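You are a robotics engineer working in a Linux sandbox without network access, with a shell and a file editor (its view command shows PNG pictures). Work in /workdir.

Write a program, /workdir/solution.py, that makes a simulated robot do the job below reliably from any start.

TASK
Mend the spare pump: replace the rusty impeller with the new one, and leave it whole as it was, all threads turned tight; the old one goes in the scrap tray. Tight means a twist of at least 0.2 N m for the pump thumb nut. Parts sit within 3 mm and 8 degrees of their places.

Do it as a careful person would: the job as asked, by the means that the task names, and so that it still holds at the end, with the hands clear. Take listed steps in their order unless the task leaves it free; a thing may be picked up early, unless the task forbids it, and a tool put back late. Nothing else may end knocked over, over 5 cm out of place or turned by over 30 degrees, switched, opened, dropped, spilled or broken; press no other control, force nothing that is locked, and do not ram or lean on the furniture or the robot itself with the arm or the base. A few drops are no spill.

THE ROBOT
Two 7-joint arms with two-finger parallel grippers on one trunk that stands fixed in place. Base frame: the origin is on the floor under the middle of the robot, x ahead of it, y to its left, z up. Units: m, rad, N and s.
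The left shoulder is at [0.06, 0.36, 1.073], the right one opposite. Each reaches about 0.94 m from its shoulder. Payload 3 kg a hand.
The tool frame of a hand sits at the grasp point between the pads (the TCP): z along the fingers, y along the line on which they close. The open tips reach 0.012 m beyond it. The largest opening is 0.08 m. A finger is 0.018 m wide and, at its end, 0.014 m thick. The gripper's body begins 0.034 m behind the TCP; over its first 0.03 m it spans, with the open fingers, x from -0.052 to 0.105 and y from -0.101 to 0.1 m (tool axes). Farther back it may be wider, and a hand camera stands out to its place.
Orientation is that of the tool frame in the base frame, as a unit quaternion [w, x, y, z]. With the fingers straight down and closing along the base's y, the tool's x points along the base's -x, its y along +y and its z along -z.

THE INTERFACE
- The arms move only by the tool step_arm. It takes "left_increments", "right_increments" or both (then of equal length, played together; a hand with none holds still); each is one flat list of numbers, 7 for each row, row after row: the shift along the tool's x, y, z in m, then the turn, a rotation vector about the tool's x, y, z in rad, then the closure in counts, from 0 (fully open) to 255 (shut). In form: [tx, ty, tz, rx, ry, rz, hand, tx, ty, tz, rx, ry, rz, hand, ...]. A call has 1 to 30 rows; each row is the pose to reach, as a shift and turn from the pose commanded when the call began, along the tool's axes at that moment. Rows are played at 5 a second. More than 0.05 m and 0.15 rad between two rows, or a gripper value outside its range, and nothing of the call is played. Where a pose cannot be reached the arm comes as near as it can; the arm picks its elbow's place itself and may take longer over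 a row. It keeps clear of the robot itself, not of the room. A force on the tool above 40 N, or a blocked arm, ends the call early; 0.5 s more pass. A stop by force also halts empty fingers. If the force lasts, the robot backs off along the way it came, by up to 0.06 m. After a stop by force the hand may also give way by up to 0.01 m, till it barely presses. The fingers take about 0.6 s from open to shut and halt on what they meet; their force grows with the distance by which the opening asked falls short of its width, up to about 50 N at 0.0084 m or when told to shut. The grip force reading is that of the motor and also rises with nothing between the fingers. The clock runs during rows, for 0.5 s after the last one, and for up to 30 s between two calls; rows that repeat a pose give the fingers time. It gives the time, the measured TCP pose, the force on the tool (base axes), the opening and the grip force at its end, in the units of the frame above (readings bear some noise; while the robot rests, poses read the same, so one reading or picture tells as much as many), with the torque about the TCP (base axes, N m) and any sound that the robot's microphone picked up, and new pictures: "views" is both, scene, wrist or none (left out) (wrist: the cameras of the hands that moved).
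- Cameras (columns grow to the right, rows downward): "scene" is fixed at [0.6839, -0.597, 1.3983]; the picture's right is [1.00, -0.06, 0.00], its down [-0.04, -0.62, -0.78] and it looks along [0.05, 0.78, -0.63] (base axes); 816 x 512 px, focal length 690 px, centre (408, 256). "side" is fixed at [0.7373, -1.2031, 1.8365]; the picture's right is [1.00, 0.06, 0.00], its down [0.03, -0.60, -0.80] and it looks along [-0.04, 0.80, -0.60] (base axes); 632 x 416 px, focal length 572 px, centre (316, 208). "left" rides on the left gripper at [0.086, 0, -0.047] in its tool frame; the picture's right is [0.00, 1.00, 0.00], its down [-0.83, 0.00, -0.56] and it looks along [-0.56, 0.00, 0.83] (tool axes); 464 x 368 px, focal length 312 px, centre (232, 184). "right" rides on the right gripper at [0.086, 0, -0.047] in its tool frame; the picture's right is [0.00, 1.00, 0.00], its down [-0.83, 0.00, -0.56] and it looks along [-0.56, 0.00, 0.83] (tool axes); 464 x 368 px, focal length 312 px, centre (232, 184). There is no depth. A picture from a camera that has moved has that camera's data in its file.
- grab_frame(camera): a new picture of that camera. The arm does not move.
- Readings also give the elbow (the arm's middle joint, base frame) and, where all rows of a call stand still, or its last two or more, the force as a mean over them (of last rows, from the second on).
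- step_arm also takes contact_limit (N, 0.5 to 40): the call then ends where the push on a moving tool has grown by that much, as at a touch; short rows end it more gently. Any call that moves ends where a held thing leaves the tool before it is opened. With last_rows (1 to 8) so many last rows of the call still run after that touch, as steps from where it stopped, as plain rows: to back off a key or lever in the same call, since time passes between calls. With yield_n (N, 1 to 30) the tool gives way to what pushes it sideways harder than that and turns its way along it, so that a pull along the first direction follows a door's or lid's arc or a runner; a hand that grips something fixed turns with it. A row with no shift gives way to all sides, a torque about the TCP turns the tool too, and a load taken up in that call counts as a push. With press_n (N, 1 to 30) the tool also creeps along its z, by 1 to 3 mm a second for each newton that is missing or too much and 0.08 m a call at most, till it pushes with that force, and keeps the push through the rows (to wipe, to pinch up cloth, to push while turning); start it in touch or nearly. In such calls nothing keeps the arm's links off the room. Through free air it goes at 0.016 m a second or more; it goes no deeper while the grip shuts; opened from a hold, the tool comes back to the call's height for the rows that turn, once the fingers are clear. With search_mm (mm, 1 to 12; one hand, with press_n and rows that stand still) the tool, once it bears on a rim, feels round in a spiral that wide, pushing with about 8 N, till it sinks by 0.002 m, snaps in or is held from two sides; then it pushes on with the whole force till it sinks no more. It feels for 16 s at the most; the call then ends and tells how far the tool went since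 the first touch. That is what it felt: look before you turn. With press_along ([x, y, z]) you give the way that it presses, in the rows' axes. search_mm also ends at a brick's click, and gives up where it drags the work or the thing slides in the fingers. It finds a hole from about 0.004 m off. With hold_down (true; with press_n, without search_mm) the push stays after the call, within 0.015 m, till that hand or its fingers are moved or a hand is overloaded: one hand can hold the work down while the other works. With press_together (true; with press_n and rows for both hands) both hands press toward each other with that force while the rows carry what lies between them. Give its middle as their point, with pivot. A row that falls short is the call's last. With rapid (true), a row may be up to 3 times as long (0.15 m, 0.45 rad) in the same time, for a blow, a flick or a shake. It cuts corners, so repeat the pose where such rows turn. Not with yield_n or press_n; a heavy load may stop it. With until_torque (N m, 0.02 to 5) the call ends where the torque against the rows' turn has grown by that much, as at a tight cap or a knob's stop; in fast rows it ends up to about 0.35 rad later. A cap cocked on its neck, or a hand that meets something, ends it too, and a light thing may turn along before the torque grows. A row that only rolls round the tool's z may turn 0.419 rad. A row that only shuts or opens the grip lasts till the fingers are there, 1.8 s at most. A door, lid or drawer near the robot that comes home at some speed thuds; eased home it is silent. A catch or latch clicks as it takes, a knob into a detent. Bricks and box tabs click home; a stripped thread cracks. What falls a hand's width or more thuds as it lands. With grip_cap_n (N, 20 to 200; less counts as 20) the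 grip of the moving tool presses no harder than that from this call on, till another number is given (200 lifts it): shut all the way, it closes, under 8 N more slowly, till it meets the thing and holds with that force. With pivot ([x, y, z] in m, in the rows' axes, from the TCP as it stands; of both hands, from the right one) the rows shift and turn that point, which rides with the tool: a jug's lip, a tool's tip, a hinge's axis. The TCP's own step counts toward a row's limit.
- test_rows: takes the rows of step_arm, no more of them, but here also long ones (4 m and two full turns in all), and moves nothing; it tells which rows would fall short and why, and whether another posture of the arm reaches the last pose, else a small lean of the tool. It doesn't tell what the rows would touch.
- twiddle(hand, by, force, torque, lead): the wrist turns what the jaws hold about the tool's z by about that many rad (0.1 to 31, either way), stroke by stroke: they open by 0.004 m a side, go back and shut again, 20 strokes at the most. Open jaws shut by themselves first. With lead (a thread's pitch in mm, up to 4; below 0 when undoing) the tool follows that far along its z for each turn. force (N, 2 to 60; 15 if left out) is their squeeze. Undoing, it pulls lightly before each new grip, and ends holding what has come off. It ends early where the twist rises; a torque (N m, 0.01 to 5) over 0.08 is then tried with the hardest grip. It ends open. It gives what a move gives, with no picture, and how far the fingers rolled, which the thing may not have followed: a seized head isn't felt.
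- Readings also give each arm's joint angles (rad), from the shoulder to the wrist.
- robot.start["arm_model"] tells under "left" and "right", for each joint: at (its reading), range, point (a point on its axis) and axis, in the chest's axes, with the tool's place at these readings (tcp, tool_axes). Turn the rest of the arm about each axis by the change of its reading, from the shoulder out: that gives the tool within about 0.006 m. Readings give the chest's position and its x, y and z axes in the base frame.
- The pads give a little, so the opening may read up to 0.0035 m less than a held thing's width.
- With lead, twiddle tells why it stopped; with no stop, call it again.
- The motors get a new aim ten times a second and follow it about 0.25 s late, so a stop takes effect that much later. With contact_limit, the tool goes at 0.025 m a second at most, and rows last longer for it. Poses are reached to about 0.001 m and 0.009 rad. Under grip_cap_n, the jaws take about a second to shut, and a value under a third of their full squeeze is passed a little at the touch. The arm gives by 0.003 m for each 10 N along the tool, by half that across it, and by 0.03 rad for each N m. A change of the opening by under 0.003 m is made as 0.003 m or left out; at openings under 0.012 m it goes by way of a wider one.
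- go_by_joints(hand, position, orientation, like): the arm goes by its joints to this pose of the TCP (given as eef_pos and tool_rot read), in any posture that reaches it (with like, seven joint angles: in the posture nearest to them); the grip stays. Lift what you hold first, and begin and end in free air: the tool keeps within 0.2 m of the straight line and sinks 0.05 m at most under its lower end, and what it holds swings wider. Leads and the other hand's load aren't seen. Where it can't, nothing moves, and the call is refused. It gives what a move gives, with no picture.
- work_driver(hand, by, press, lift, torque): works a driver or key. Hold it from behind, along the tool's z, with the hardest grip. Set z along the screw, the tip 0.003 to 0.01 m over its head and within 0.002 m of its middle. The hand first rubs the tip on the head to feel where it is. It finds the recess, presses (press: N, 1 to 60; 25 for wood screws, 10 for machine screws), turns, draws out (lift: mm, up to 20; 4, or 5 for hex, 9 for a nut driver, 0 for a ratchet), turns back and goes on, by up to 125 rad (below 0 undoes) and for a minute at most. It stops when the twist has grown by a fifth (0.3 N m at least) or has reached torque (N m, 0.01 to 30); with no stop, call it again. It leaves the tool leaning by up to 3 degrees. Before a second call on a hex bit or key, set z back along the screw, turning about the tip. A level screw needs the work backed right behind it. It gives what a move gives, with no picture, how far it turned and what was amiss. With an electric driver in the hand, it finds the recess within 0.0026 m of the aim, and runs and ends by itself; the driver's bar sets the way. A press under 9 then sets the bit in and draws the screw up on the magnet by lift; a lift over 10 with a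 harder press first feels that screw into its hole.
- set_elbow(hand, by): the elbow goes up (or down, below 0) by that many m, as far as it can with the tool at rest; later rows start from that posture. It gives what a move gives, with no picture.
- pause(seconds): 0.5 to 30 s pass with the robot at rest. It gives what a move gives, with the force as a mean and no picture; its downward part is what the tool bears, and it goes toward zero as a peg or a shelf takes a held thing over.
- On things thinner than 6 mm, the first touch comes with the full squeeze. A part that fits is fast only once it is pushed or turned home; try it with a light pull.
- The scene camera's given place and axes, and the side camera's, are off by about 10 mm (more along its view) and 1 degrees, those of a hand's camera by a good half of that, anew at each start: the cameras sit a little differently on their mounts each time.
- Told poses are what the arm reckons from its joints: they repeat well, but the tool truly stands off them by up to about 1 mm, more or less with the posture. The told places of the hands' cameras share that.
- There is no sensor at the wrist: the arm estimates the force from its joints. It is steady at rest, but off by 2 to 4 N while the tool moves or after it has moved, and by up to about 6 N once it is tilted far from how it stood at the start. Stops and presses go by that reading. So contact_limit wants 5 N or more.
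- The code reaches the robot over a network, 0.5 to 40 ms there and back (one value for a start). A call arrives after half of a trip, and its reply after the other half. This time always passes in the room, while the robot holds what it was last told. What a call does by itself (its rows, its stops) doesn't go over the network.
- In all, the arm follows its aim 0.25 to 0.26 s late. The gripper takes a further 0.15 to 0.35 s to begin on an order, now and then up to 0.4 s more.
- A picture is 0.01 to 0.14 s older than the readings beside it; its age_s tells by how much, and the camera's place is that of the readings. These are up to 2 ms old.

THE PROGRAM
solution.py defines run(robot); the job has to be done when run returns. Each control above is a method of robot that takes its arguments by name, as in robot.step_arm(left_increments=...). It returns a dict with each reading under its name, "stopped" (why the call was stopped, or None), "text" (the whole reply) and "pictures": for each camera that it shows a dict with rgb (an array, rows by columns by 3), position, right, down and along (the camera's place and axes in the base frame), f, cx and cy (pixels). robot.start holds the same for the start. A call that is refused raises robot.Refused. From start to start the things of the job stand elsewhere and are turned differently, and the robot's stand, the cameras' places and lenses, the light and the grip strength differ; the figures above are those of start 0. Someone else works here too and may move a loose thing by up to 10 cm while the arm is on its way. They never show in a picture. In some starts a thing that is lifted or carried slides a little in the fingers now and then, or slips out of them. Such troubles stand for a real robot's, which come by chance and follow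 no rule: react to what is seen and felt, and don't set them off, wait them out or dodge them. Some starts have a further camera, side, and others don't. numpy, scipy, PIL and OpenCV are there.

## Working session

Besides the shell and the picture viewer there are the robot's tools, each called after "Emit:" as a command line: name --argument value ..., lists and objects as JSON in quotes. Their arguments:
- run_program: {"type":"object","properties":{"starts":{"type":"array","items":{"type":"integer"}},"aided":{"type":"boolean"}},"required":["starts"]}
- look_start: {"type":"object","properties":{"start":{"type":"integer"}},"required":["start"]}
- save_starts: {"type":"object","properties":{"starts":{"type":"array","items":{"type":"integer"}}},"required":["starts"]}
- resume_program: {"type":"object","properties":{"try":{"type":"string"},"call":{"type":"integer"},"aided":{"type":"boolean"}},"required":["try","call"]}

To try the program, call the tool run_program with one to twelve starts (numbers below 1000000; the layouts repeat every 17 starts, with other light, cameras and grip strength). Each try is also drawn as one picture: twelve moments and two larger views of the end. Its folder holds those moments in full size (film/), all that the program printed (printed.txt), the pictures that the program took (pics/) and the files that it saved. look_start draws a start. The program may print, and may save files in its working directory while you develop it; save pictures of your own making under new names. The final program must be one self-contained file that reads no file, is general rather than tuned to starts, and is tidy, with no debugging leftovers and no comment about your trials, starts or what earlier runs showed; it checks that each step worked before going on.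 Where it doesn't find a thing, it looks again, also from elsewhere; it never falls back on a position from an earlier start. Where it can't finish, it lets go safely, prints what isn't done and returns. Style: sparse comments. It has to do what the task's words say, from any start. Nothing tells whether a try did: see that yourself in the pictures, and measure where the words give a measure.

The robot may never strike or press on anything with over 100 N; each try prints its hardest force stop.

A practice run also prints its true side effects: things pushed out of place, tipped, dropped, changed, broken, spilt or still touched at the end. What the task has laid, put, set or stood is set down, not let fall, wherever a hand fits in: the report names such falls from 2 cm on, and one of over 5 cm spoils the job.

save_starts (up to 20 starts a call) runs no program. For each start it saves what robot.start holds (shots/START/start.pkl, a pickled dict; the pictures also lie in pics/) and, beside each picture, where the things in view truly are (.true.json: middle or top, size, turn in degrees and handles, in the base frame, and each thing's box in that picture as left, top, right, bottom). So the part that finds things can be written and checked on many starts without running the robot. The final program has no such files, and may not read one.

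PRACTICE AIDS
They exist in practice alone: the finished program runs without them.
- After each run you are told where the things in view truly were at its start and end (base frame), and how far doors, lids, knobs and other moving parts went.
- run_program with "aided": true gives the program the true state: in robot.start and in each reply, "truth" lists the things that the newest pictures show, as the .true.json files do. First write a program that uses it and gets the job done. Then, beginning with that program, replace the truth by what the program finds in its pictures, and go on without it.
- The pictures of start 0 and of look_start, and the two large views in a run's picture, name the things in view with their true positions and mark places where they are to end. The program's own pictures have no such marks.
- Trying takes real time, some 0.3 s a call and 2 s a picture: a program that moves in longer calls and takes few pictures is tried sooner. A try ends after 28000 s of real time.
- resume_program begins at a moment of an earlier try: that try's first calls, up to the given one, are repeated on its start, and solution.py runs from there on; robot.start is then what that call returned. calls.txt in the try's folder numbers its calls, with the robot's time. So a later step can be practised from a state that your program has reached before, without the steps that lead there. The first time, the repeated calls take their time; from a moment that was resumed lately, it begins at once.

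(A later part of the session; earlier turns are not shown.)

Emit:
run_program --starts '[0,1,3,4,5,7,9,10,11,12,14,15]' --aided true

```text
start 0: the program ran to its end; ended at 37 s after 35 calls; force stops 0; side effects: none; picture: runs/012_start0/film.png
truly, at the start (base frame, m): new impeller middle [0.777, -0.11, 0.758], turned -174.0 degrees; clear pump cover middle [0.74, 0.047, 0.812], turned -45.0 degrees; pump thumb nut middle [0.773, 0.08, 0.809], turned -45.0 degrees; pump thumb nut middle [0.676, 0.054, 0.809], turned -45.0 degrees; pump thumb nut middle [0.747, -0.017, 0.809], turned -45.0 degrees; rusty impeller middle [0.732, 0.039, 0.791], turned -45.0 degrees; scrap top [0.566, 0.24, 0.744], turned -45.0 degrees; scrap tray middle [0.566, 0.24, 0.755], turned -45.0 degrees
truly, at the end (base frame, m): new impeller middle [0.777, -0.11, 0.758], turned -174.0 degrees; clear pump cover middle [0.74, 0.047, 0.812], turned -45.0 degrees; pump thumb nut middle [0.773, 0.08, 0.809], turned -45.0 degrees; pump thumb nut middle [0.676, 0.054, 0.809], turned -45.0 degrees; pump thumb nut middle [0.747, -0.017, 0.809], turned -45.0 degrees; rusty impeller middle [0.732, 0.039, 0.791], turned -45.0 degrees; scrap top [0.566, 0.24, 0.744], turned -45.0 degrees; steel top platen middle [1.004, -0.354, 0.77], turned -45.0 degrees; blue end cap middle [1.085, -0.251, 0.752], turned -45.0 degrees; leaflet middle [0.914, 0.251, 0.873], turned -46.0 degrees; scrap tray middle [0.566, 0.24, 0.755], turned -45.0 degrees; orange core sleeve middle [1.068, -0.432, 0.792], turned -45.0 degrees; clear pressure barrel middle [1.167, -0.318, 0.806], turned -45.0 degrees
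over 4.0 [0.6891 0.0137 1.0594] 30.7 0.0799 0.1 [0.777, -0.11, 0.758] -174.0 0  [0.566, 0.24, 0.755]  {}
pump 5.8 [0.7326 0.039  0.9598] -55.2 0.0799 0.1 [0.777, -0.11, 0.758] -174.0 0  [0.566, 0.24, 0.755]  {}
pump 7.5 [0.7319 0.0386 0.9104] 30.7 0.0799 0.0 [0.777, -0.11, 0.758] -174.0 0  [0.566, 0.24, 0.755]  {}
pump 9.2 [0.732  0.0393 0.8995] 116.7 0.0799 0.1 [0.777, -0.11, 0.758] -174.0 0  [0.566, 0.24, 0.755]  {}
pump 10.9 [0.7321 0.0392 0.9147] 202.7 0.0799 0.2 [0.777, -0.11, 0.758] -174.0 0  [0.566, 0.24, 0.755]  {}
pump 13.3 [0.732  0.0386 0.8804] 45.1 0.0799 0.0 [0.777, -0.11, 0.758] -174.0 0  [0.566, 0.24, 0.755]  {}
touch t 16.3 p [0.7322, 0.0391, 0.8445] err [0. 0. 0.] yaw 45.2 tilt [0.1 0. ] F [0.2, 1.6, 3.0] M [-0.12, 0.08, 0.13] w 0.0205 ff 0.1 stopped in row 7 (right hand): the force on the tool changed by as much as was asked; the commanded pose now lies on the row's line, as far along as the tool got 
imp 19.2 [ 0.7767 -0.1105  0.9002] 45.2 0.0605 0.1 [0.777, -0.11, 0.758] -174.0 0  [0.566, 0.24, 0.755]  {}
imp 21.1 [ 0.7765 -0.1108  0.8301] 45.2 0.0605 0.1 [0.777, -0.11, 0.758] -174.0 0  [0.566, 0.24, 0.755]  {}
held 26.0 [ 0.7764 -0.1103  0.7736] 45.2 0.0181 49.5 [0.776, -0.11, 0.758] -174.0 0 [ 0.   0.5 15.6] [0.566, 0.24, 0.755]  {}
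held 27.7 [ 0.7762 -0.1107  0.8609] 45.2 0.0181 49.9 [0.776, -0.11, 0.845] -174.0 0 [-0.4  0.6 15.9] [0.566, 0.24, 0.755]  {}
held 31.2 [ 0.7764 -0.1109  0.8606] 45.0 0.0181 50.4 [0.776, -0.11, 0.845] -174.0 0 [-0.4  0.9 15.6] [0.566, 0.24, 0.755]  {}
down 35.0 [ 0.7766 -0.1106  0.7736] 45.0 0.0181 50.0 [0.777, -0.11, 0.758] -174.0 0 [-0.7  0.2 15.6] [0.566, 0.24, 0.755] stopped in row 10 (right hand): the force on the tool changed by as much as was asked; the {}
imp 37.4 [ 0.7766 -0.1096  0.8601] 44.9 0.0483 0.1 [0.777, -0.11, 0.758] -174.0 0  [0.566, 0.24, 0.755]  {}
76.17606472969055 37.4

start 1: the program ran to its end; ended at 37 s after 35 calls; force stops 0; side effects: none; picture: runs/012_start1/film.png
truly, at the start (base frame, m): new impeller middle [0.56, -0.119, 0.758], turned -129.0 degrees; clear pump cover middle [0.74, -0.095, 0.812], turned -45.0 degrees; pump thumb nut middle [0.773, -0.062, 0.809], turned -45.0 degrees; pump thumb nut middle [0.676, -0.088, 0.809], turned -45.0 degrees; pump thumb nut middle [0.747, -0.159, 0.809], turned -45.0 degrees; rusty impeller middle [0.732, -0.103, 0.791], turned -45.0 degrees; scrap top [0.566, 0.099, 0.744], turned -45.0 degrees; scrap tray middle [0.566, 0.099, 0.755], turned -45.0 degrees; leaflet middle [0.855, 0.139, 0.873], turned -46.0 degrees
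truly, at the end (base frame, m): new impeller middle [0.559, -0.119, 0.758], turned -129.0 degrees; clear pump cover middle [0.74, -0.095, 0.812], turned -45.0 degrees; pump thumb nut middle [0.773, -0.062, 0.809], turned -45.0 degrees; pump thumb nut middle [0.676, -0.088, 0.809], turned -45.0 degrees; pump thumb nut middle [0.747, -0.159, 0.809], turned -45.0 degrees; rusty impeller middle [0.732, -0.103, 0.791], turned -45.0 degrees; scrap top [0.566, 0.099, 0.744], turned -45.0 degrees; scrap tray middle [0.566, 0.099, 0.755], turned -45.0 degrees; leaflet middle [0.855, 0.139, 0.873], turned -46.0 degrees
over 3.9 [ 0.6852 -0.1202  1.0593] 20.9 0.08 0.0 [0.56, -0.119, 0.758] -129.0 0  [0.566, 0.099, 0.755]  {}
pump 5.7 [ 0.7322 -0.1023  0.9596] -64.9 0.08 0.0 [0.56, -0.119, 0.758] -129.0 0  [0.566, 0.099, 0.755]  {}
pump 7.5 [ 0.7321 -0.103   0.9096] 21.1 0.08 0.1 [0.56, -0.119, 0.758] -129.0 0  [0.566, 0.099, 0.755]  {}
pump 9.3 [ 0.7316 -0.1023  0.8998] 107.0 0.08 0.2 [0.56, -0.119, 0.758] -129.0 0  [0.566, 0.099, 0.755]  {}
pump 11.1 [ 0.7315 -0.1032  0.9147] 192.9 0.08 0.1 [0.56, -0.119, 0.758] -129.0 0  [0.566, 0.099, 0.755]  {}
pump 13.4 [ 0.7314 -0.1024  0.8803] 44.8 0.08 0.2 [0.56, -0.119, 0.758] -129.0 0  [0.566, 0.099, 0.755]  {}
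touch t 16.5 p [0.7316, -0.1024, 0.8445] err [0. 0. 0.] yaw 44.9 tilt [0.1 0. ] F [-1.2, 0.7, 1.3] M [-0.02, -0.17, -0.06] w 0.0207 ff 0.0 stopped in row 6 (right hand): the force on the tool changed by as much as was asked; the commanded pose now lies on the row's line, as far along as the tool got 
imp 19.2 [ 0.5598 -0.1197  0.8998] 44.9 0.0607 0.1 [0.56, -0.119, 0.758] -129.0 0  [0.566, 0.099, 0.755]  {}
imp 21.1 [ 0.5598 -0.1198  0.8294] 44.9 0.0607 0.2 [0.56, -0.119, 0.758] -129.0 0  [0.566, 0.099, 0.755]  {}
held 25.5 [ 0.5605 -0.1198  0.7723] 44.9 0.0185 39.3 [0.56, -0.119, 0.758] -129.0 0 [-0.3  0.9 14.3] [0.566, 0.099, 0.755]  {}
held 27.2 [ 0.5601 -0.1195  0.8595] 45.0 0.0185 38.9 [0.559, -0.119, 0.845] -129.0 0 [ 0.4  1.1 14.5] [0.566, 0.099, 0.755]  {}
held 30.8 [ 0.5599 -0.1188  0.8591] 45.0 0.0185 39.1 [0.559, -0.118, 0.845] -129.0 0 [ 0.   1.2 14.1] [0.566, 0.099, 0.755]  {}
down 34.6 [ 0.5601 -0.1196  0.7726] 45.0 0.0185 38.8 [0.559, -0.119, 0.758] -129.0 0 [ 0.3  1.2 14.6] [0.566, 0.099, 0.755] stopped in row 9 (right hand): the force on the tool changed by as much as was asked; the  {}
imp 37.1 [ 0.5602 -0.1193  0.8598] 45.1 0.0485 0.2 [0.559, -0.119, 0.758] -129.0 0  [0.566, 0.099, 0.755]  {}
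94.98701572418213 37.1

start 3: the program ran to its end; ended at 39 s after 35 calls; force stops 0; side effects: none; picture: runs/012_start3/film.png
truly, at the start (base frame, m): new impeller middle [0.726, -0.285, 0.758], turned 115.0 degrees; clear pump cover middle [0.704, -0.13, 0.812], turned -45.0 degrees; pump thumb nut middle [0.738, -0.097, 0.809], turned -45.0 degrees; pump thumb nut middle [0.64, -0.123, 0.809], turned -45.0 degrees; pump thumb nut middle [0.712, -0.194, 0.809], turned -45.0 degrees; rusty impeller middle [0.697, -0.138, 0.791], turned -45.0 degrees; scrap top [0.53, 0.064, 0.744], turned -45.0 degrees; scrap tray middle [0.53, 0.064, 0.755], turned -45.0 degrees; leaflet middle [0.881, -0.027, 0.873], turned -48.0 degrees
truly, at the end (base frame, m): new impeller middle [0.726, -0.285, 0.758], turned 115.0 degrees; clear pump cover middle [0.704, -0.13, 0.812], turned -45.0 degrees; pump thumb nut middle [0.738, -0.097, 0.809], turned -45.0 degrees; pump thumb nut middle [0.64, -0.123, 0.809], turned -45.0 degrees; pump thumb nut middle [0.712, -0.194, 0.809], turned -45.0 degrees; rusty impeller middle [0.697, -0.138, 0.791], turned -45.0 degrees; scrap top [0.53, 0.064, 0.744], turned -45.0 degrees; leaflet middle [0.881, -0.027, 0.873], turned -48.0 degrees; scrap tray middle [0.53, 0.064, 0.755], turned -45.0 degrees
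over 4.7 [ 0.6498 -0.1542  1.0597] 19.5 0.08 0.2 [0.726, -0.285, 0.758] 115.0 0  [0.53, 0.064, 0.755]  {}
pump 6.5 [ 0.6968 -0.1378  0.9601] -66.7 0.08 0.2 [0.726, -0.285, 0.758] 115.0 0  [0.53, 0.064, 0.755]  {}
pump 8.3 [ 0.6963 -0.1381  0.9106] 19.3 0.08 0.0 [0.726, -0.285, 0.758] 115.0 0  [0.53, 0.064, 0.755]  {}
pump 10.1 [ 0.697  -0.1379  0.8999] 105.0 0.08 0.0 [0.726, -0.285, 0.758] 115.0 0  [0.53, 0.064, 0.755]  {}
pump 11.9 [ 0.6972 -0.1381  0.9153] 191.3 0.08 0.0 [0.726, -0.285, 0.758] 115.0 0  [0.53, 0.064, 0.755]  {}
pump 14.2 [ 0.6967 -0.1382  0.8802] 45.0 0.08 0.1 [0.726, -0.285, 0.758] 115.0 0  [0.53, 0.064, 0.755]  {}
touch t 17.7 p [0.6971, -0.1382, 0.8435] err [0. 0. 0.] yaw 45.0 tilt [-0.   0.1] F [2.3, -1.7, 0.0] M [0.23, 0.32, 0.2] w 0.0206 ff 0.1 stopped in row 7 (right hand): the force on the tool changed by as much as was asked; the commanded pose now lies on the row's line, as far along as the tool got 
imp 20.4 [ 0.7251 -0.2854  0.8996] 45.0 0.0606 0.0 [0.726, -0.285, 0.758] 115.0 0  [0.53, 0.064, 0.755]  {}
imp 22.3 [ 0.7258 -0.2846  0.8296] 45.0 0.0606 0.1 [0.726, -0.285, 0.758] 115.0 0  [0.53, 0.064, 0.755]  {}
held 27.1 [ 0.726  -0.2849  0.7727] 45.0 0.0183 43.3 [0.726, -0.285, 0.758] 115.0 0 [ 0.1 -0.1 14.7] [0.53, 0.064, 0.755]  {}
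held 28.9 [ 0.7259 -0.285   0.859 ] 45.0 0.0183 43.4 [0.726, -0.285, 0.844] 115.0 0 [-0.1 -0.1 15. ] [0.53, 0.064, 0.755]  {}
held 32.4 [ 0.726  -0.2848  0.8597] 45.2 0.0183 43.0 [0.726, -0.285, 0.845] 115.0 0 [ 0.1 -0.2 14.7] [0.53, 0.064, 0.755]  {}
down 36.2 [ 0.7258 -0.285   0.7728] 45.2 0.0183 42.7 [0.726, -0.285, 0.758] 115.0 0 [-0.2 -0.2 14.8] [0.53, 0.064, 0.755] stopped in row 9 (right hand): the force on the tool changed by as much as was asked; the  {}
imp 38.7 [ 0.7256 -0.2846  0.8599] 45.2 0.0481 0.1 [0.726, -0.285, 0.758] 115.0 0  [0.53, 0.064, 0.755]  {}
78.52847719192505 38.7

start 4: the program ran to its end; ended at 37 s after 35 calls; force stops 0; side effects: none; picture: runs/012_start4/film.png
truly, at the start (base frame, m): new impeller middle [0.484, -0.047, 0.758], turned 18.0 degrees; clear pump cover middle [0.669, -0.024, 0.812], turned -45.0 degrees; pump thumb nut middle [0.702, 0.009, 0.809], turned -45.0 degrees; pump thumb nut middle [0.605, -0.017, 0.809], turned -45.0 degrees; pump thumb nut middle [0.676, -0.088, 0.809], turned -45.0 degrees; rusty impeller middle [0.661, -0.032, 0.791], turned -45.0 degrees; scrap top [0.495, 0.17, 0.744], turned -45.0 degrees; scrap tray middle [0.495, 0.17, 0.755], turned -45.0 degrees; leaflet middle [0.818, 0.146, 0.873], turned -51.0 degrees
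truly, at the end (base frame, m): new impeller middle [0.484, -0.047, 0.758], turned 18.0 degrees; clear pump cover middle [0.669, -0.024, 0.812], turned -45.0 degrees; pump thumb nut middle [0.702, 0.009, 0.809], turned -45.0 degrees; pump thumb nut middle [0.605, -0.017, 0.809], turned -45.0 degrees; pump thumb nut middle [0.676, -0.088, 0.809], turned -45.0 degrees; rusty impeller middle [0.661, -0.032, 0.791], turned -45.0 degrees; scrap top [0.495, 0.17, 0.744], turned -45.0 degrees; scrap tray middle [0.495, 0.17, 0.755], turned -45.0 degrees; leaflet middle [0.818, 0.146, 0.873], turned -51.0 degrees
over 4.0 [ 0.6167 -0.056   1.0603] 28.6 0.08 0.0 [0.484, -0.047, 0.758] 18.0 0  [0.495, 0.17, 0.755]  {}
pump 5.7 [ 0.6608 -0.0316  0.9597] -57.4 0.08 0.1 [0.484, -0.047, 0.758] 18.0 0  [0.495, 0.17, 0.755]  {}
pump 7.5 [ 0.6611 -0.0318  0.9099] 28.5 0.08 0.0 [0.484, -0.047, 0.758] 18.0 0  [0.495, 0.17, 0.755]  {}
pump 9.2 [ 0.6613 -0.0321  0.9002] 114.7 0.08 0.0 [0.484, -0.047, 0.758] 18.0 0  [0.495, 0.17, 0.755]  {}
pump 10.9 [ 0.6608 -0.0321  0.9153] 200.4 0.08 0.1 [0.484, -0.047, 0.758] 18.0 0  [0.495, 0.17, 0.755]  {}
pump 13.2 [ 0.6611 -0.0322  0.8798] 44.9 0.08 0.1 [0.484, -0.047, 0.758] 18.0 0  [0.495, 0.17, 0.755]  {}
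touch t 16.3 p [0.6603, -0.0319, 0.844] err [0. 0. 0.] yaw 45.0 tilt [ 0.  -0.1] F [-0.9, -0.7, 0.5] M [0.16, -0.1, 0.19] w 0.021 ff 0.1 stopped in row 7 (right hand): the force on the tool changed by as much as was asked; the commanded pose now lies on the row's line, as far along as the tool got 
imp 18.9 [ 0.4848 -0.0472  0.9003] 45.0 0.061 0.1 [0.484, -0.047, 0.758] 18.0 0  [0.495, 0.17, 0.755]  {}
imp 20.7 [ 0.4841 -0.0466  0.8304] 45.0 0.061 0.1 [0.484, -0.047, 0.758] 18.0 0  [0.495, 0.17, 0.755]  {}
held 25.6 [ 0.4845 -0.047   0.7737] 45.0 0.0185 45.7 [0.484, -0.048, 0.758] 18.0 0 [ 1.  -0.4 15.7] [0.495, 0.17, 0.755]  {}
held 27.4 [ 0.4846 -0.0467  0.8604] 45.0 0.0185 46.4 [0.484, -0.048, 0.845] 18.0 0 [ 1.3 -0.5 15.4] [0.495, 0.17, 0.755]  {}
held 31.0 [ 0.4845 -0.0468  0.86  ] 44.9 0.0185 46.0 [0.484, -0.048, 0.844] 18.0 0 [ 1.1 -0.5 16. ] [0.495, 0.17, 0.755]  {}
down 34.4 [ 0.4847 -0.0465  0.7737] 45.1 0.0185 46.5 [0.484, -0.047, 0.758] 18.0 0 [ 0.8  0.1 15.7] [0.495, 0.17, 0.755] stopped in row 8 (right hand): the force on the tool changed by as much as was asked; the  {}
imp 36.9 [ 0.4834 -0.0477  0.8599] 45.0 0.0485 0.0 [0.484, -0.047, 0.758] 18.0 0  [0.495, 0.17, 0.755]  {}
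84.14277148246765 36.9

start 5: the program ran to its end; ended at 37 s after 35 calls; force stops 0; side effects: none; picture: runs/012_start5/film.png
truly, at the start (base frame, m): new impeller middle [0.674, -0.25, 0.758], turned 63.0 degrees; clear pump cover middle [0.656, -0.09, 0.812], turned -90.0 degrees; pump thumb nut middle [0.703, -0.09, 0.809], turned -90.0 degrees; pump thumb nut middle [0.616, -0.04, 0.809], turned -90.0 degrees; pump thumb nut middle [0.616, -0.14, 0.809], turned -90.0 degrees; rusty impeller middle [0.645, -0.09, 0.791], turned -90.0 degrees; scrap top [0.67, 0.17, 0.744], turned -90.0 degrees; scrap tray middle [0.67, 0.17, 0.755], turned -90.0 degrees; leaflet middle [0.846, -0.018, 0.873], turned -88.0 degrees; steel top platen middle [0.56, -0.56, 0.77], turned -90.0 degrees; blue end cap middle [0.69, -0.545, 0.752], turned -90.0 degrees; clear pressure barrel middle [0.7, -0.65, 0.806], turned -90.0 degrees
truly, at the end (base frame, m): new impeller middle [0.674, -0.25, 0.758], turned 63.0 degrees; clear pump cover middle [0.656, -0.09, 0.812], turned -90.0 degrees; pump thumb nut middle [0.703, -0.09, 0.809], turned -90.0 degrees; pump thumb nut middle [0.616, -0.04, 0.809], turned -90.0 degrees; pump thumb nut middle [0.616, -0.14, 0.809], turned -90.0 degrees; rusty impeller middle [0.645, -0.09, 0.791], turned -90.0 degrees; scrap top [0.67, 0.17, 0.744], turned -90.0 degrees; leaflet middle [0.846, -0.018, 0.873], turned -88.0 degrees; blue end cap middle [0.69, -0.545, 0.752], turned -90.0 degrees; steel top platen middle [0.56, -0.56, 0.77], turned -90.0 degrees; clear pressure barrel middle [0.7, -0.65, 0.806], turned -90.0 degrees; orange core sleeve middle [0.55, -0.66, 0.792], turned -90.0 degrees; scrap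 tray middle [0.67, 0.17, 0.755], turned -90.0 degrees
over 4.0 [ 0.5991 -0.1107  1.0604] 24.8 0.0801 0.0 [0.674, -0.25, 0.758] 63.0 0  [0.67, 0.17, 0.755]  {}
pump 5.8 [ 0.6447 -0.0901  0.9601] -61.1 0.0801 0.1 [0.674, -0.25, 0.758] 63.0 0  [0.67, 0.17, 0.755]  {}
pump 7.5 [ 0.6447 -0.0903  0.9101] 24.7 0.0801 0.1 [0.674, -0.25, 0.758] 63.0 0  [0.67, 0.17, 0.755]  {}
pump 9.2 [ 0.6452 -0.0898  0.9   ] 110.5 0.0801 0.0 [0.674, -0.25, 0.758] 63.0 0  [0.67, 0.17, 0.755]  {}
pump 10.9 [ 0.6442 -0.0898  0.9153] 196.9 0.0801 0.1 [0.674, -0.25, 0.758] 63.0 0  [0.67, 0.17, 0.755]  {}
pump 13.6 [ 0.6445 -0.0904  0.8801] 0.2 0.0801 0.0 [0.674, -0.25, 0.758] 63.0 0  [0.67, 0.17, 0.755]  {}
touch t 16.6 p [0.6447, -0.0897, 0.8442] err [0. 0. 0.] yaw 0.2 tilt [ 0.1 -0.1] F [0.0, -1.3, 0.7] M [0.02, -0.06, 0.15] w 0.0206 ff 0.4 stopped in row 6 (right hand): the force on the tool changed by as much as was asked; the commanded pose now lies on the row's line, as far along as the tool got 
imp 19.8 [ 0.6734 -0.2502  0.9004] -0.1 0.0605 0.0 [0.674, -0.25, 0.758] 63.0 0  [0.67, 0.17, 0.755]  {}
imp 21.6 [ 0.6734 -0.2505  0.8308] -0.1 0.0605 0.1 [0.674, -0.25, 0.758] 63.0 0  [0.67, 0.17, 0.755]  {}
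held 26.4 [ 0.6733 -0.2501  0.7737] -0.1 0.0185 38.0 [0.674, -0.25, 0.758] 63.0 0 [-0.8  0.2 15.7] [0.67, 0.17, 0.755]  {}
held 28.1 [ 0.6729 -0.2504  0.86  ] -0.1 0.0185 38.3 [0.674, -0.25, 0.844] 63.0 0 [-1.2  0.5 16. ] [0.67, 0.17, 0.755]  {}
held 31.5 [ 0.6736 -0.2503  0.8607] -0.1 0.0185 38.5 [0.674, -0.25, 0.845] 63.0 0 [-0.5  0.4 15.7] [0.67, 0.17, 0.755]  {}
down 35.0 [ 0.6735 -0.2506  0.7741] -0.0 0.0185 38.0 [0.674, -0.251, 0.758] 63.0 0 [-0.6 -0.3 16.1] [0.67, 0.17, 0.755] stopped in row 8 (right hand): the force on the tool changed by as much as was asked; the  {}
imp 37.4 [ 0.6728 -0.2503  0.8602] -0.0 0.0486 0.0 [0.674, -0.25, 0.758] 63.0 0  [0.67, 0.17, 0.755]  {}
87.26856112480164 37.4

start 7: the program ran to its end; ended at 38 s after 35 calls; force stops 0; side effects: none; picture: runs/012_start7/film.png
truly, at the start (base frame, m): new impeller middle [0.794, -0.301, 0.758], turned 132.0 degrees; clear pump cover middle [0.704, -0.13, 0.812], turned -45.0 degrees; pump thumb nut middle [0.738, -0.097, 0.809], turned -45.0 degrees; pump thumb nut middle [0.64, -0.123, 0.809], turned -45.0 degrees; pump thumb nut middle [0.712, -0.194, 0.809], turned -45.0 degrees; rusty impeller middle [0.697, -0.138, 0.791], turned -45.0 degrees; scrap top [0.53, 0.064, 0.744], turned -45.0 degrees; scrap tray middle [0.53, 0.064, 0.755], turned -45.0 degrees
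truly, at the end (base frame, m): new impeller middle [0.795, -0.301, 0.758], turned 132.0 degrees; clear pump cover middle [0.704, -0.13, 0.812], turned -45.0 degrees; pump thumb nut middle [0.738, -0.097, 0.809], turned -45.0 degrees; pump thumb nut middle [0.64, -0.123, 0.809], turned -45.0 degrees; pump thumb nut middle [0.712, -0.194, 0.809], turned -45.0 degrees; rusty impeller middle [0.697, -0.138, 0.791], turned -45.0 degrees; scrap top [0.53, 0.064, 0.744], turned -45.0 degrees; leaflet middle [0.92, -0.036, 0.873], turned -49.0 degrees; steel top platen middle [0.969, -0.53, 0.77], turned -45.0 degrees; blue end cap middle [1.05, -0.428, 0.752], turned -45.0 degrees; clear pressure barrel middle [1.131, -0.495, 0.806], turned -45.0 degrees; orange core sleeve middle [1.032, -0.608, 0.792], turned -45.0 degrees
over 4.7 [ 0.6503 -0.1536  1.0596] 19.3 0.08 0.1 [0.794, -0.301, 0.758] 132.0 0  [0.53, 0.064, 0.755]  {}
pump 6.5 [ 0.6976 -0.1378  0.9601] -66.7 0.08 0.0 [0.794, -0.301, 0.758] 132.0 0  [0.53, 0.064, 0.755]  {}
pump 8.2 [ 0.6972 -0.1378  0.9096] 19.1 0.08 0.2 [0.794, -0.301, 0.758] 132.0 0  [0.53, 0.064, 0.755]  {}
pump 10.0 [ 0.6965 -0.1383  0.8998] 105.2 0.08 0.1 [0.794, -0.301, 0.758] 132.0 0  [0.53, 0.064, 0.755]  {}
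pump 11.8 [ 0.6966 -0.1382  0.915 ] 191.3 0.08 0.1 [0.794, -0.301, 0.758] 132.0 0  [0.53, 0.064, 0.755]  {}
pump 14.1 [ 0.697  -0.138   0.8801] 45.0 0.08 0.0 [0.794, -0.301, 0.758] 132.0 0  [0.53, 0.064, 0.755]  {}
touch t 17.2 p [0.6973, -0.1382, 0.845] err [0. 0. 0.] yaw 45.0 tilt [0.3 0.2] F [0.8, -0.8, 1.3] M [0.16, 0.18, 0.13] w 0.0203 ff 0.0 stopped in row 6 (right hand): the force on the tool changed by as much as was asked; the commanded pose now lies on the row's line, as far along as the tool got 
imp 20.5 [ 0.7937 -0.3005  0.9013] 45.0 0.0612 0.1 [0.794, -0.301, 0.758] 132.0 0  [0.53, 0.064, 0.755]  {}
imp 22.4 [ 0.7934 -0.3011  0.8302] 45.0 0.0612 0.1 [0.794, -0.301, 0.758] 132.0 0  [0.53, 0.064, 0.755]  {}
held 26.6 [ 0.7938 -0.3009  0.7739] 45.0 0.0183 41.4 [0.794, -0.301, 0.758] 132.0 0 [-0.  -0.1 15.9] [0.53, 0.064, 0.755]  {}
held 28.4 [ 0.7933 -0.3005  0.8619] 45.0 0.0183 41.3 [0.794, -0.3, 0.845] 132.0 0 [-0.8 -0.1 16.9] [0.53, 0.064, 0.755]  {}
held 32.0 [ 0.794  -0.3003  0.8602] 45.0 0.0183 41.4 [0.794, -0.3, 0.844] 132.0 0 [-0.3  0.4 16.2] [0.53, 0.064, 0.755]  {}
down 35.8 [ 0.7944 -0.3017  0.774 ] 45.0 0.0183 41.4 [0.794, -0.301, 0.758] 132.0 0 [-0.2  0.9 16. ] [0.53, 0.064, 0.755] stopped in row 10 (right hand): the force on the tool changed by as much as was asked; the {}
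imp 38.3 [ 0.7938 -0.3006  0.8602] 45.0 0.0484 0.0 [0.795, -0.301, 0.758] 132.0 0  [0.53, 0.064, 0.755]  {}
79.50034546852112 38.3

start 9: the program ran to its end; ended at 40 s after 35 calls; force stops 0; side effects: none; picture: runs/012_start9/film.png
truly, at the start (base frame, m): new impeller middle [0.767, -0.24, 0.758], turned -114.0 degrees; clear pump cover middle [0.775, -0.06, 0.812], turned -45.0 degrees; pump thumb nut middle [0.808, -0.026, 0.809], turned -45.0 degrees; pump thumb nut middle [0.711, -0.052, 0.809], turned -45.0 degrees; pump thumb nut middle [0.782, -0.123, 0.809], turned -45.0 degrees; rusty impeller middle [0.767, -0.067, 0.791], turned -45.0 degrees; scrap top [0.601, 0.134, 0.744], turned -45.0 degrees; scrap tray middle [0.601, 0.134, 0.755], turned -45.0 degrees; leaflet middle [0.879, 0.143, 0.873], turned -35.0 degrees
truly, at the end (base frame, m): new impeller middle [0.767, -0.241, 0.758], turned -114.0 degrees; clear pump cover middle [0.775, -0.06, 0.812], turned -45.0 degrees; pump thumb nut middle [0.808, -0.026, 0.809], turned -45.0 degrees; pump thumb nut middle [0.711, -0.052, 0.809], turned -45.0 degrees; pump thumb nut middle [0.782, -0.123, 0.809], turned -45.0 degrees; rusty impeller middle [0.767, -0.067, 0.791], turned -45.0 degrees; scrap top [0.601, 0.134, 0.744], turned -45.0 degrees; steel top platen middle [1.039, -0.46, 0.77], turned -45.0 degrees; blue end cap middle [1.121, -0.357, 0.752], turned -45.0 degrees; leaflet middle [0.879, 0.143, 0.873], turned -35.0 degrees; scrap tray middle [0.601, 0.134, 0.755], turned -45.0 degrees
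over 4.8 [ 0.7204 -0.086   1.0601] 22.4 0.0799 0.1 [0.767, -0.24, 0.758] -114.0 0  [0.601, 0.134, 0.755]  {}
pump 6.5 [ 0.767  -0.0663  0.9598] -63.3 0.0799 0.0 [0.767, -0.24, 0.758] -114.0 0  [0.601, 0.134, 0.755]  {}
pump 8.3 [ 0.7668 -0.0671  0.9098] 22.5 0.0799 0.0 [0.767, -0.24, 0.758] -114.0 0  [0.601, 0.134, 0.755]  {}
pump 10.0 [ 0.7668 -0.0673  0.9001] 108.6 0.0799 0.0 [0.767, -0.24, 0.758] -114.0 0  [0.601, 0.134, 0.755]  {}
pump 11.7 [ 0.7665 -0.0673  0.9148] 194.4 0.0799 0.1 [0.767, -0.24, 0.758] -114.0 0  [0.601, 0.134, 0.755]  {}
pump 14.0 [ 0.7669 -0.0672  0.88  ] 45.0 0.0799 0.1 [0.767, -0.24, 0.758] -114.0 0  [0.601, 0.134, 0.755]  {}
touch t 17.1 p [0.767, -0.0665, 0.8443] err [0. 0. 0.] yaw 45.0 tilt [ 0.1 -0.1] F [-1.0, 0.7, 0.5] M [0.15, -0.27, 0.06] w 0.0204 ff 0.0 stopped in row 6 (right hand): the force on the tool changed by as much as was asked; the commanded pose now lies on the row's line, as far along as the tool got 
imp 20.9 [ 0.7669 -0.2405  0.9001] 45.0 0.0611 0.0 [0.767, -0.24, 0.758] -114.0 0  [0.601, 0.134, 0.755]  {}
imp 23.5 [ 0.7668 -0.2403  0.8303] 45.0 0.0611 0.0 [0.767, -0.24, 0.758] -114.0 0  [0.601, 0.134, 0.755]  {}
held 28.2 [ 0.7667 -0.2406  0.7736] 45.0 0.0181 39.9 [0.767, -0.24, 0.758] -114.0 0 [-0.7  0.2 15.6] [0.601, 0.134, 0.755]  {}
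held 30.0 [ 0.767  -0.2407  0.8607] 45.0 0.0181 39.1 [0.767, -0.24, 0.845] -114.0 0 [-0.6  0.5 15.7] [0.601, 0.134, 0.755]  {}
held 33.5 [ 0.7673 -0.2405  0.8601] 44.9 0.0181 39.0 [0.767, -0.24, 0.845] -114.0 0 [-0.2  0.5 15.1] [0.601, 0.134, 0.755]  {}
down 37.3 [ 0.7673 -0.2411  0.7737] 44.9 0.0181 39.9 [0.767, -0.241, 0.758] -114.0 0 [ 0.1  0.3 15.7] [0.601, 0.134, 0.755] stopped in row 10 (right hand): the force on the tool changed by as much as was asked; the {}
imp 39.8 [ 0.7666 -0.2399  0.8603] 45.0 0.0485 0.1 [0.767, -0.241, 0.758] -114.0 0  [0.601, 0.134, 0.755]  {}
82.3949658870697 39.8

start 10: the program ran to its end; ended at 37 s after 35 calls; force stops 0; side effects: none; picture: runs/012_start10/film.png
truly, at the start (base frame, m): new impeller middle [0.752, -0.222, 0.758], turned 109.0 degrees; clear pump cover middle [0.669, -0.095, 0.812], turned -45.0 degrees; pump thumb nut middle [0.702, -0.062, 0.809], turned -45.0 degrees; pump thumb nut middle [0.605, -0.088, 0.809], turned -45.0 degrees; pump thumb nut middle [0.676, -0.159, 0.809], turned -45.0 degrees; rusty impeller middle [0.661, -0.103, 0.791], turned -45.0 degrees; scrap top [0.495, 0.099, 0.744], turned -45.0 degrees; leaflet middle [0.753, 0.09, 0.873], turned -46.0 degrees; scrap tray middle [0.495, 0.099, 0.755], turned -45.0 degrees
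truly, at the end (base frame, m): new impeller middle [0.75, -0.224, 0.758], turned 109.0 degrees; clear pump cover middle [0.669, -0.095, 0.812], turned -45.0 degrees; pump thumb nut middle [0.702, -0.062, 0.809], turned -45.0 degrees; pump thumb nut middle [0.605, -0.088, 0.809], turned -45.0 degrees; pump thumb nut middle [0.676, -0.159, 0.809], turned -45.0 degrees; rusty impeller middle [0.661, -0.103, 0.791], turned -45.0 degrees; scrap top [0.495, 0.099, 0.744], turned -45.0 degrees; leaflet middle [0.753, 0.09, 0.873], turned -46.0 degrees; blue end cap middle [1.015, -0.392, 0.752], turned -45.0 degrees; steel top platen middle [0.933, -0.495, 0.77], turned -45.0 degrees; clear pressure barrel middle [1.096, -0.46, 0.806], turned -45.0 degrees; scrap tray middle [0.495, 0.099, 0.755], turned -45.0 degrees; orange core sleeve middle [0.997, -0.573, 0.792], turned -45.0 degrees
over 4.7 [ 0.6154 -0.1228  1.0593] 23.0 0.0799 0.0 [0.752, -0.222, 0.758] 109.0 0  [0.495, 0.099, 0.755]  {}
pump 6.4 [ 0.661  -0.1031  0.9599] -62.8 0.0799 0.0 [0.752, -0.222, 0.758] 109.0 0  [0.495, 0.099, 0.755]  {}
pump 8.2 [ 0.6612 -0.1027  0.9099] 23.2 0.0799 0.1 [0.752, -0.222, 0.758] 109.0 0  [0.495, 0.099, 0.755]  {}
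pump 9.9 [ 0.6612 -0.1036  0.9002] 109.2 0.0799 0.1 [0.752, -0.222, 0.758] 109.0 0  [0.495, 0.099, 0.755]  {}
pump 11.7 [ 0.6616 -0.1034  0.9151] 194.9 0.0799 0.1 [0.752, -0.222, 0.758] 109.0 0  [0.495, 0.099, 0.755]  {}
pump 14.1 [ 0.6611 -0.1034  0.8801] 44.8 0.0799 0.0 [0.752, -0.222, 0.758] 109.0 0  [0.495, 0.099, 0.755]  {}
touch t 17.1 p [0.6611, -0.1037, 0.8447] err [0. 0. 0.] yaw 44.8 tilt [0.1 0. ] F [-1.7, -0.3, -0.2] M [-0.07, 0.01, -0.04] w 0.0203 ff 0.1 stopped in row 6 (right hand): the force on the tool changed by as much as was asked; the commanded pose now lies on the row's line, as far along as the tool got 
imp 19.5 [ 0.7526 -0.2211  0.8998] 44.8 0.0608 0.0 [0.752, -0.222, 0.758] 109.0 0  [0.495, 0.099, 0.755]  {}
imp 21.4 [ 0.7523 -0.2212  0.8302] 44.8 0.0608 0.1 [0.752, -0.222, 0.758] 109.0 0  [0.495, 0.099, 0.755]  {}
held 26.5 [ 0.7525 -0.2207  0.7823] 45.0 0.0182 47.4 [0.751, -0.222, 0.758] 110.0 0 [ 1.9 -0.1 24.3] [0.495, 0.099, 0.755]  {}
held 28.2 [ 0.7521 -0.2217  0.8598] 45.0 0.0182 46.5 [0.75, -0.223, 0.836] 110.0 1 [ 2.3  0.8 23.8] [0.495, 0.099, 0.755]  {}
held 31.9 [ 0.7523 -0.2215  0.8603] 45.1 0.0182 47.5 [0.751, -0.223, 0.836] 110.0 1 [ 2.   0.1 24.3] [0.495, 0.099, 0.755]  {}
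down 34.7 [ 0.7522 -0.2225  0.783 ] 45.2 0.0182 46.9 [0.751, -0.223, 0.759] 110.0 0 [ 1.2  0.5 24. ] [0.495, 0.099, 0.755] stopped in row 4 (right hand): the force on the tool changed by as much as was asked; the  {}
imp 37.0 [ 0.7519 -0.2208  0.86  ] 44.8 0.0482 0.1 [0.75, -0.224, 0.758] 109.0 0  [0.495, 0.099, 0.755]  {}
90.32542848587036 37.0

start 11: the program ran to its end; ended at 38 s after 35 calls; force stops 0; side effects: none; picture: runs/012_start11/film.png
truly, at the start (base frame, m): new impeller middle [0.754, -0.126, 0.758], turned -125.0 degrees; clear pump cover middle [0.634, 0.011, 0.812], turned -45.0 degrees; pump thumb nut middle [0.667, 0.044, 0.809], turned -45.0 degrees; pump thumb nut middle [0.57, 0.018, 0.809], turned -45.0 degrees; pump thumb nut middle [0.641, -0.053, 0.809], turned -45.0 degrees; rusty impeller middle [0.626, 0.003, 0.791], turned -45.0 degrees; scrap top [0.46, 0.205, 0.744], turned -45.0 degrees; scrap tray middle [0.46, 0.205, 0.755], turned -45.0 degrees
truly, at the end (base frame, m): new impeller middle [0.695, -0.162, 0.758], turned -100.0 degrees; clear pump cover middle [0.634, 0.011, 0.812], turned -45.0 degrees; pump thumb nut middle [0.667, 0.044, 0.809], turned -45.0 degrees; pump thumb nut middle [0.57, 0.018, 0.809], turned -45.0 degrees; pump thumb nut middle [0.641, -0.053, 0.809], turned -45.0 degrees; rusty impeller middle [0.626, 0.003, 0.791], turned -45.0 degrees; scrap top [0.46, 0.205, 0.744], turned -45.0 degrees; leaflet middle [0.857, 0.063, 0.873], turned -44.0 degrees; blue end cap middle [0.979, -0.287, 0.752], turned -45.0 degrees; scrap tray middle [0.46, 0.205, 0.755], turned -45.0 degrees
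over 3.9 [ 0.5832 -0.0236  1.0594] 32.8 0.0801 0.2 [0.754, -0.126, 0.758] -125.0 0  [0.46, 0.205, 0.755]  {}
pump 5.7 [0.6254 0.0035 0.9596] -53.1 0.0801 0.0 [0.754, -0.126, 0.758] -125.0 0  [0.46, 0.205, 0.755]  {}
pump 7.4 [0.6259 0.0035 0.9096] 33.0 0.0801 0.0 [0.754, -0.126, 0.758] -125.0 0  [0.46, 0.205, 0.755]  {}
pump 9.2 [0.6257 0.0026 0.8998] 118.7 0.0801 0.0 [0.754, -0.126, 0.758] -125.0 0  [0.46, 0.205, 0.755]  {}
pump 10.9 [0.6258 0.0031 0.9148] 204.6 0.0801 0.1 [0.754, -0.126, 0.758] -125.0 0  [0.46, 0.205, 0.755]  {}
pump 13.3 [0.6261 0.0028 0.88  ] 45.0 0.0801 0.1 [0.754, -0.126, 0.758] -125.0 0  [0.46, 0.205, 0.755]  {}
touch t 16.6 p [0.6261, 0.0033, 0.8443] err [0. 0. 0.] yaw 45.1 tilt [-0.   0.1] F [0.1, 0.6, -0.1] M [-0.11, -0.14, -0.1] w 0.0202 ff 0.1 stopped in row 7 (right hand): the force on the tool changed by as much as was asked; the commanded pose now lies on the row's line, as far along as the tool got 
imp 19.7 [ 0.7531 -0.1266  0.8996] 45.2 0.0607 0.1 [0.754, -0.126, 0.758] -125.0 0  [0.46, 0.205, 0.755]  {}
imp 21.6 [ 0.7536 -0.1269  0.8298] 45.1 0.0607 0.1 [0.754, -0.126, 0.758] -125.0 0  [0.46, 0.205, 0.755]  {}
held 25.9 [ 0.7538 -0.1267  0.773 ] 45.1 0.0182 45.0 [0.754, -0.126, 0.758] -125.0 0 [-0.6  0.4 15. ] [0.46, 0.205, 0.755]  {}
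held 27.7 [ 0.7532 -0.1263  0.8599] 45.2 0.0182 45.4 [0.753, -0.125, 0.845] -125.0 0 [-0.7  1.1 14.9] [0.46, 0.205, 0.755]  {}
held 31.1 [ 0.754  -0.126   0.8597] 45.0 0.0 34.2 [0.695, -0.162, 0.758] -100.0 0 [ 67.4  16.2 101.5] [0.46, 0.205, 0.755]  {}
down 35.2 [ 0.754  -0.126   0.7643] 45.2 0.0 33.8 [0.695, -0.162, 0.758] -100.0 0 [67.1 16.5  6.1] [0.46, 0.205, 0.755]  {}
imp 37.9 [ 0.7537 -0.1258  0.8604] 45.2 0.0483 0.0 [0.695, -0.162, 0.758] -100.0 0  [0.46, 0.205, 0.755]  {}
92.6273205280304 37.9

start 12: the program ran to its end; ended at 39 s after 35 calls; force stops 0; side effects: none; picture: runs/012_start12/film.png
truly, at the start (base frame, m): new impeller middle [0.635, -0.277, 0.758], turned -123.0 degrees; clear pump cover middle [0.669, -0.095, 0.812], turned -45.0 degrees; pump thumb nut middle [0.702, -0.062, 0.809], turned -45.0 degrees; pump thumb nut middle [0.605, -0.088, 0.809], turned -45.0 degrees; pump thumb nut middle [0.676, -0.159, 0.809], turned -45.0 degrees; rusty impeller middle [0.661, -0.103, 0.791], turned -45.0 degrees; scrap top [0.495, 0.099, 0.744], turned -45.0 degrees; leaflet middle [0.847, 0.045, 0.873], turned -40.0 degrees; scrap tray middle [0.495, 0.099, 0.755], turned -45.0 degrees
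truly, at the end (base frame, m): new impeller middle [0.636, -0.277, 0.758], turned -123.0 degrees; clear pump cover middle [0.669, -0.095, 0.812], turned -45.0 degrees; pump thumb nut middle [0.702, -0.062, 0.809], turned -45.0 degrees; pump thumb nut middle [0.605, -0.088, 0.809], turned -45.0 degrees; pump thumb nut middle [0.676, -0.159, 0.809], turned -45.0 degrees; rusty impeller middle [0.661, -0.103, 0.791], turned -45.0 degrees; scrap top [0.495, 0.099, 0.744], turned -45.0 degrees; leaflet middle [0.847, 0.045, 0.873], turned -40.0 degrees; steel top platen middle [0.933, -0.495, 0.77], turned -45.0 degrees; blue end cap middle [1.015, -0.393, 0.752], turned -45.0 degrees; scrap tray middle [0.495, 0.099, 0.755], turned -45.0 degrees
over 4.6 [ 0.6152 -0.1226  1.0602] 23.3 0.08 0.0 [0.635, -0.277, 0.758] -123.0 0  [0.495, 0.099, 0.755]  {}
pump 6.4 [ 0.6608 -0.1028  0.9604] -62.8 0.08 0.1 [0.635, -0.277, 0.758] -123.0 0  [0.495, 0.099, 0.755]  {}
pump 8.2 [ 0.6613 -0.103   0.9105] 23.2 0.08 0.1 [0.635, -0.277, 0.758] -123.0 0  [0.495, 0.099, 0.755]  {}
pump 9.9 [ 0.6609 -0.1028  0.9002] 109.1 0.08 0.1 [0.635, -0.277, 0.758] -123.0 0  [0.495, 0.099, 0.755]  {}
pump 11.7 [ 0.6606 -0.1027  0.9153] 194.8 0.08 0.0 [0.635, -0.277, 0.758] -123.0 0  [0.495, 0.099, 0.755]  {}
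pump 14.0 [ 0.6612 -0.1028  0.8801] 45.0 0.08 0.0 [0.635, -0.277, 0.758] -123.0 0  [0.495, 0.099, 0.755]  {}
touch t 17.5 p [0.661, -0.1029, 0.8432] err [0. 0. 0.] yaw 45.1 tilt [0.1 0. ] F [0.6, 1.7, -0.9] M [-0.09, 0.09, 0.01] w 0.0209 ff 0.0 stopped in row 8 (right hand): the force on the tool changed by as much as was asked; the commanded pose now lies on the row's line, as far along as the tool got 
imp 20.3 [ 0.6347 -0.277   0.9004] 45.1 0.0608 0.0 [0.635, -0.277, 0.758] -123.0 0  [0.495, 0.099, 0.755]  {}
imp 22.2 [ 0.6346 -0.2766  0.8301] 45.1 0.0608 0.1 [0.635, -0.277, 0.758] -123.0 0  [0.495, 0.099, 0.755]  {}
held 27.0 [ 0.635  -0.277   0.7728] 45.1 0.0182 36.1 [0.636, -0.277, 0.758] -123.0 0 [-0.7 -0.6 14.8] [0.495, 0.099, 0.755]  {}
held 28.7 [ 0.6346 -0.2769  0.8605] 45.0 0.0182 35.8 [0.635, -0.277, 0.845] -123.0 0 [-0.2 -0.3 15.5] [0.495, 0.099, 0.755]  {}
held 32.2 [ 0.6344 -0.2765  0.8598] 44.8 0.0182 36.4 [0.635, -0.277, 0.845] -123.0 0 [-0.1 -0.8 14.8] [0.495, 0.099, 0.755]  {}
down 36.0 [ 0.6354 -0.2766  0.7728] 44.9 0.0182 35.8 [0.636, -0.277, 0.758] -123.0 0 [-0.1 -0.6 14.8] [0.495, 0.099, 0.755] stopped in row 9 (right hand): the force on the tool changed by as much as was asked; the  {}
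imp 38.5 [ 0.6347 -0.2778  0.8603] 44.9 0.0482 0.0 [0.636, -0.277, 0.758] -123.0 0  [0.495, 0.099, 0.755]  {}
95.36544513702393 38.5

start 14: the program ran to its end; ended at 38 s after 35 calls; force stops 0; side effects: none; picture: runs/012_start14/film.png
truly, at the start (base frame, m): new impeller middle [0.732, -0.228, 0.758], turned 7.0 degrees; clear pump cover middle [0.775, -0.06, 0.812], turned -45.0 degrees; pump thumb nut middle [0.808, -0.026, 0.809], turned -45.0 degrees; pump thumb nut middle [0.711, -0.052, 0.809], turned -45.0 degrees; pump thumb nut middle [0.782, -0.123, 0.809], turned -45.0 degrees; rusty impeller middle [0.767, -0.067, 0.791], turned -45.0 degrees; scrap top [0.601, 0.134, 0.744], turned -45.0 degrees; leaflet middle [0.83, 0.154, 0.873], turned -43.0 degrees; scrap tray middle [0.601, 0.134, 0.755], turned -45.0 degrees
truly, at the end (base frame, m): new impeller middle [0.732, -0.228, 0.758], turned 7.0 degrees; clear pump cover middle [0.775, -0.06, 0.812], turned -45.0 degrees; pump thumb nut middle [0.808, -0.026, 0.809], turned -45.0 degrees; pump thumb nut middle [0.711, -0.052, 0.809], turned -45.0 degrees; pump thumb nut middle [0.782, -0.123, 0.809], turned -45.0 degrees; rusty impeller middle [0.767, -0.067, 0.791], turned -45.0 degrees; scrap top [0.601, 0.134, 0.744], turned -45.0 degrees; leaflet middle [0.83, 0.154, 0.873], turned -43.0 degrees; steel top platen middle [1.039, -0.46, 0.77], turned -45.0 degrees; scrap tray middle [0.601, 0.134, 0.755], turned -45.0 degrees; blue end cap middle [1.121, -0.357, 0.752], turned -45.0 degrees
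over 5.0 [ 0.7205 -0.0857  1.0598] 22.7 0.08 0.2 [0.732, -0.228, 0.758] 7.0 0  [0.601, 0.134, 0.755]  {}
pump 6.7 [ 0.767  -0.0663  0.9597] -63.4 0.08 0.0 [0.732, -0.228, 0.758] 7.0 0  [0.601, 0.134, 0.755]  {}
pump 8.4 [ 0.767  -0.0668  0.9098] 22.7 0.08 0.1 [0.732, -0.228, 0.758] 7.0 0  [0.601, 0.134, 0.755]  {}
pump 10.1 [ 0.7671 -0.0672  0.9001] 108.4 0.08 0.1 [0.732, -0.228, 0.758] 7.0 0  [0.601, 0.134, 0.755]  {}
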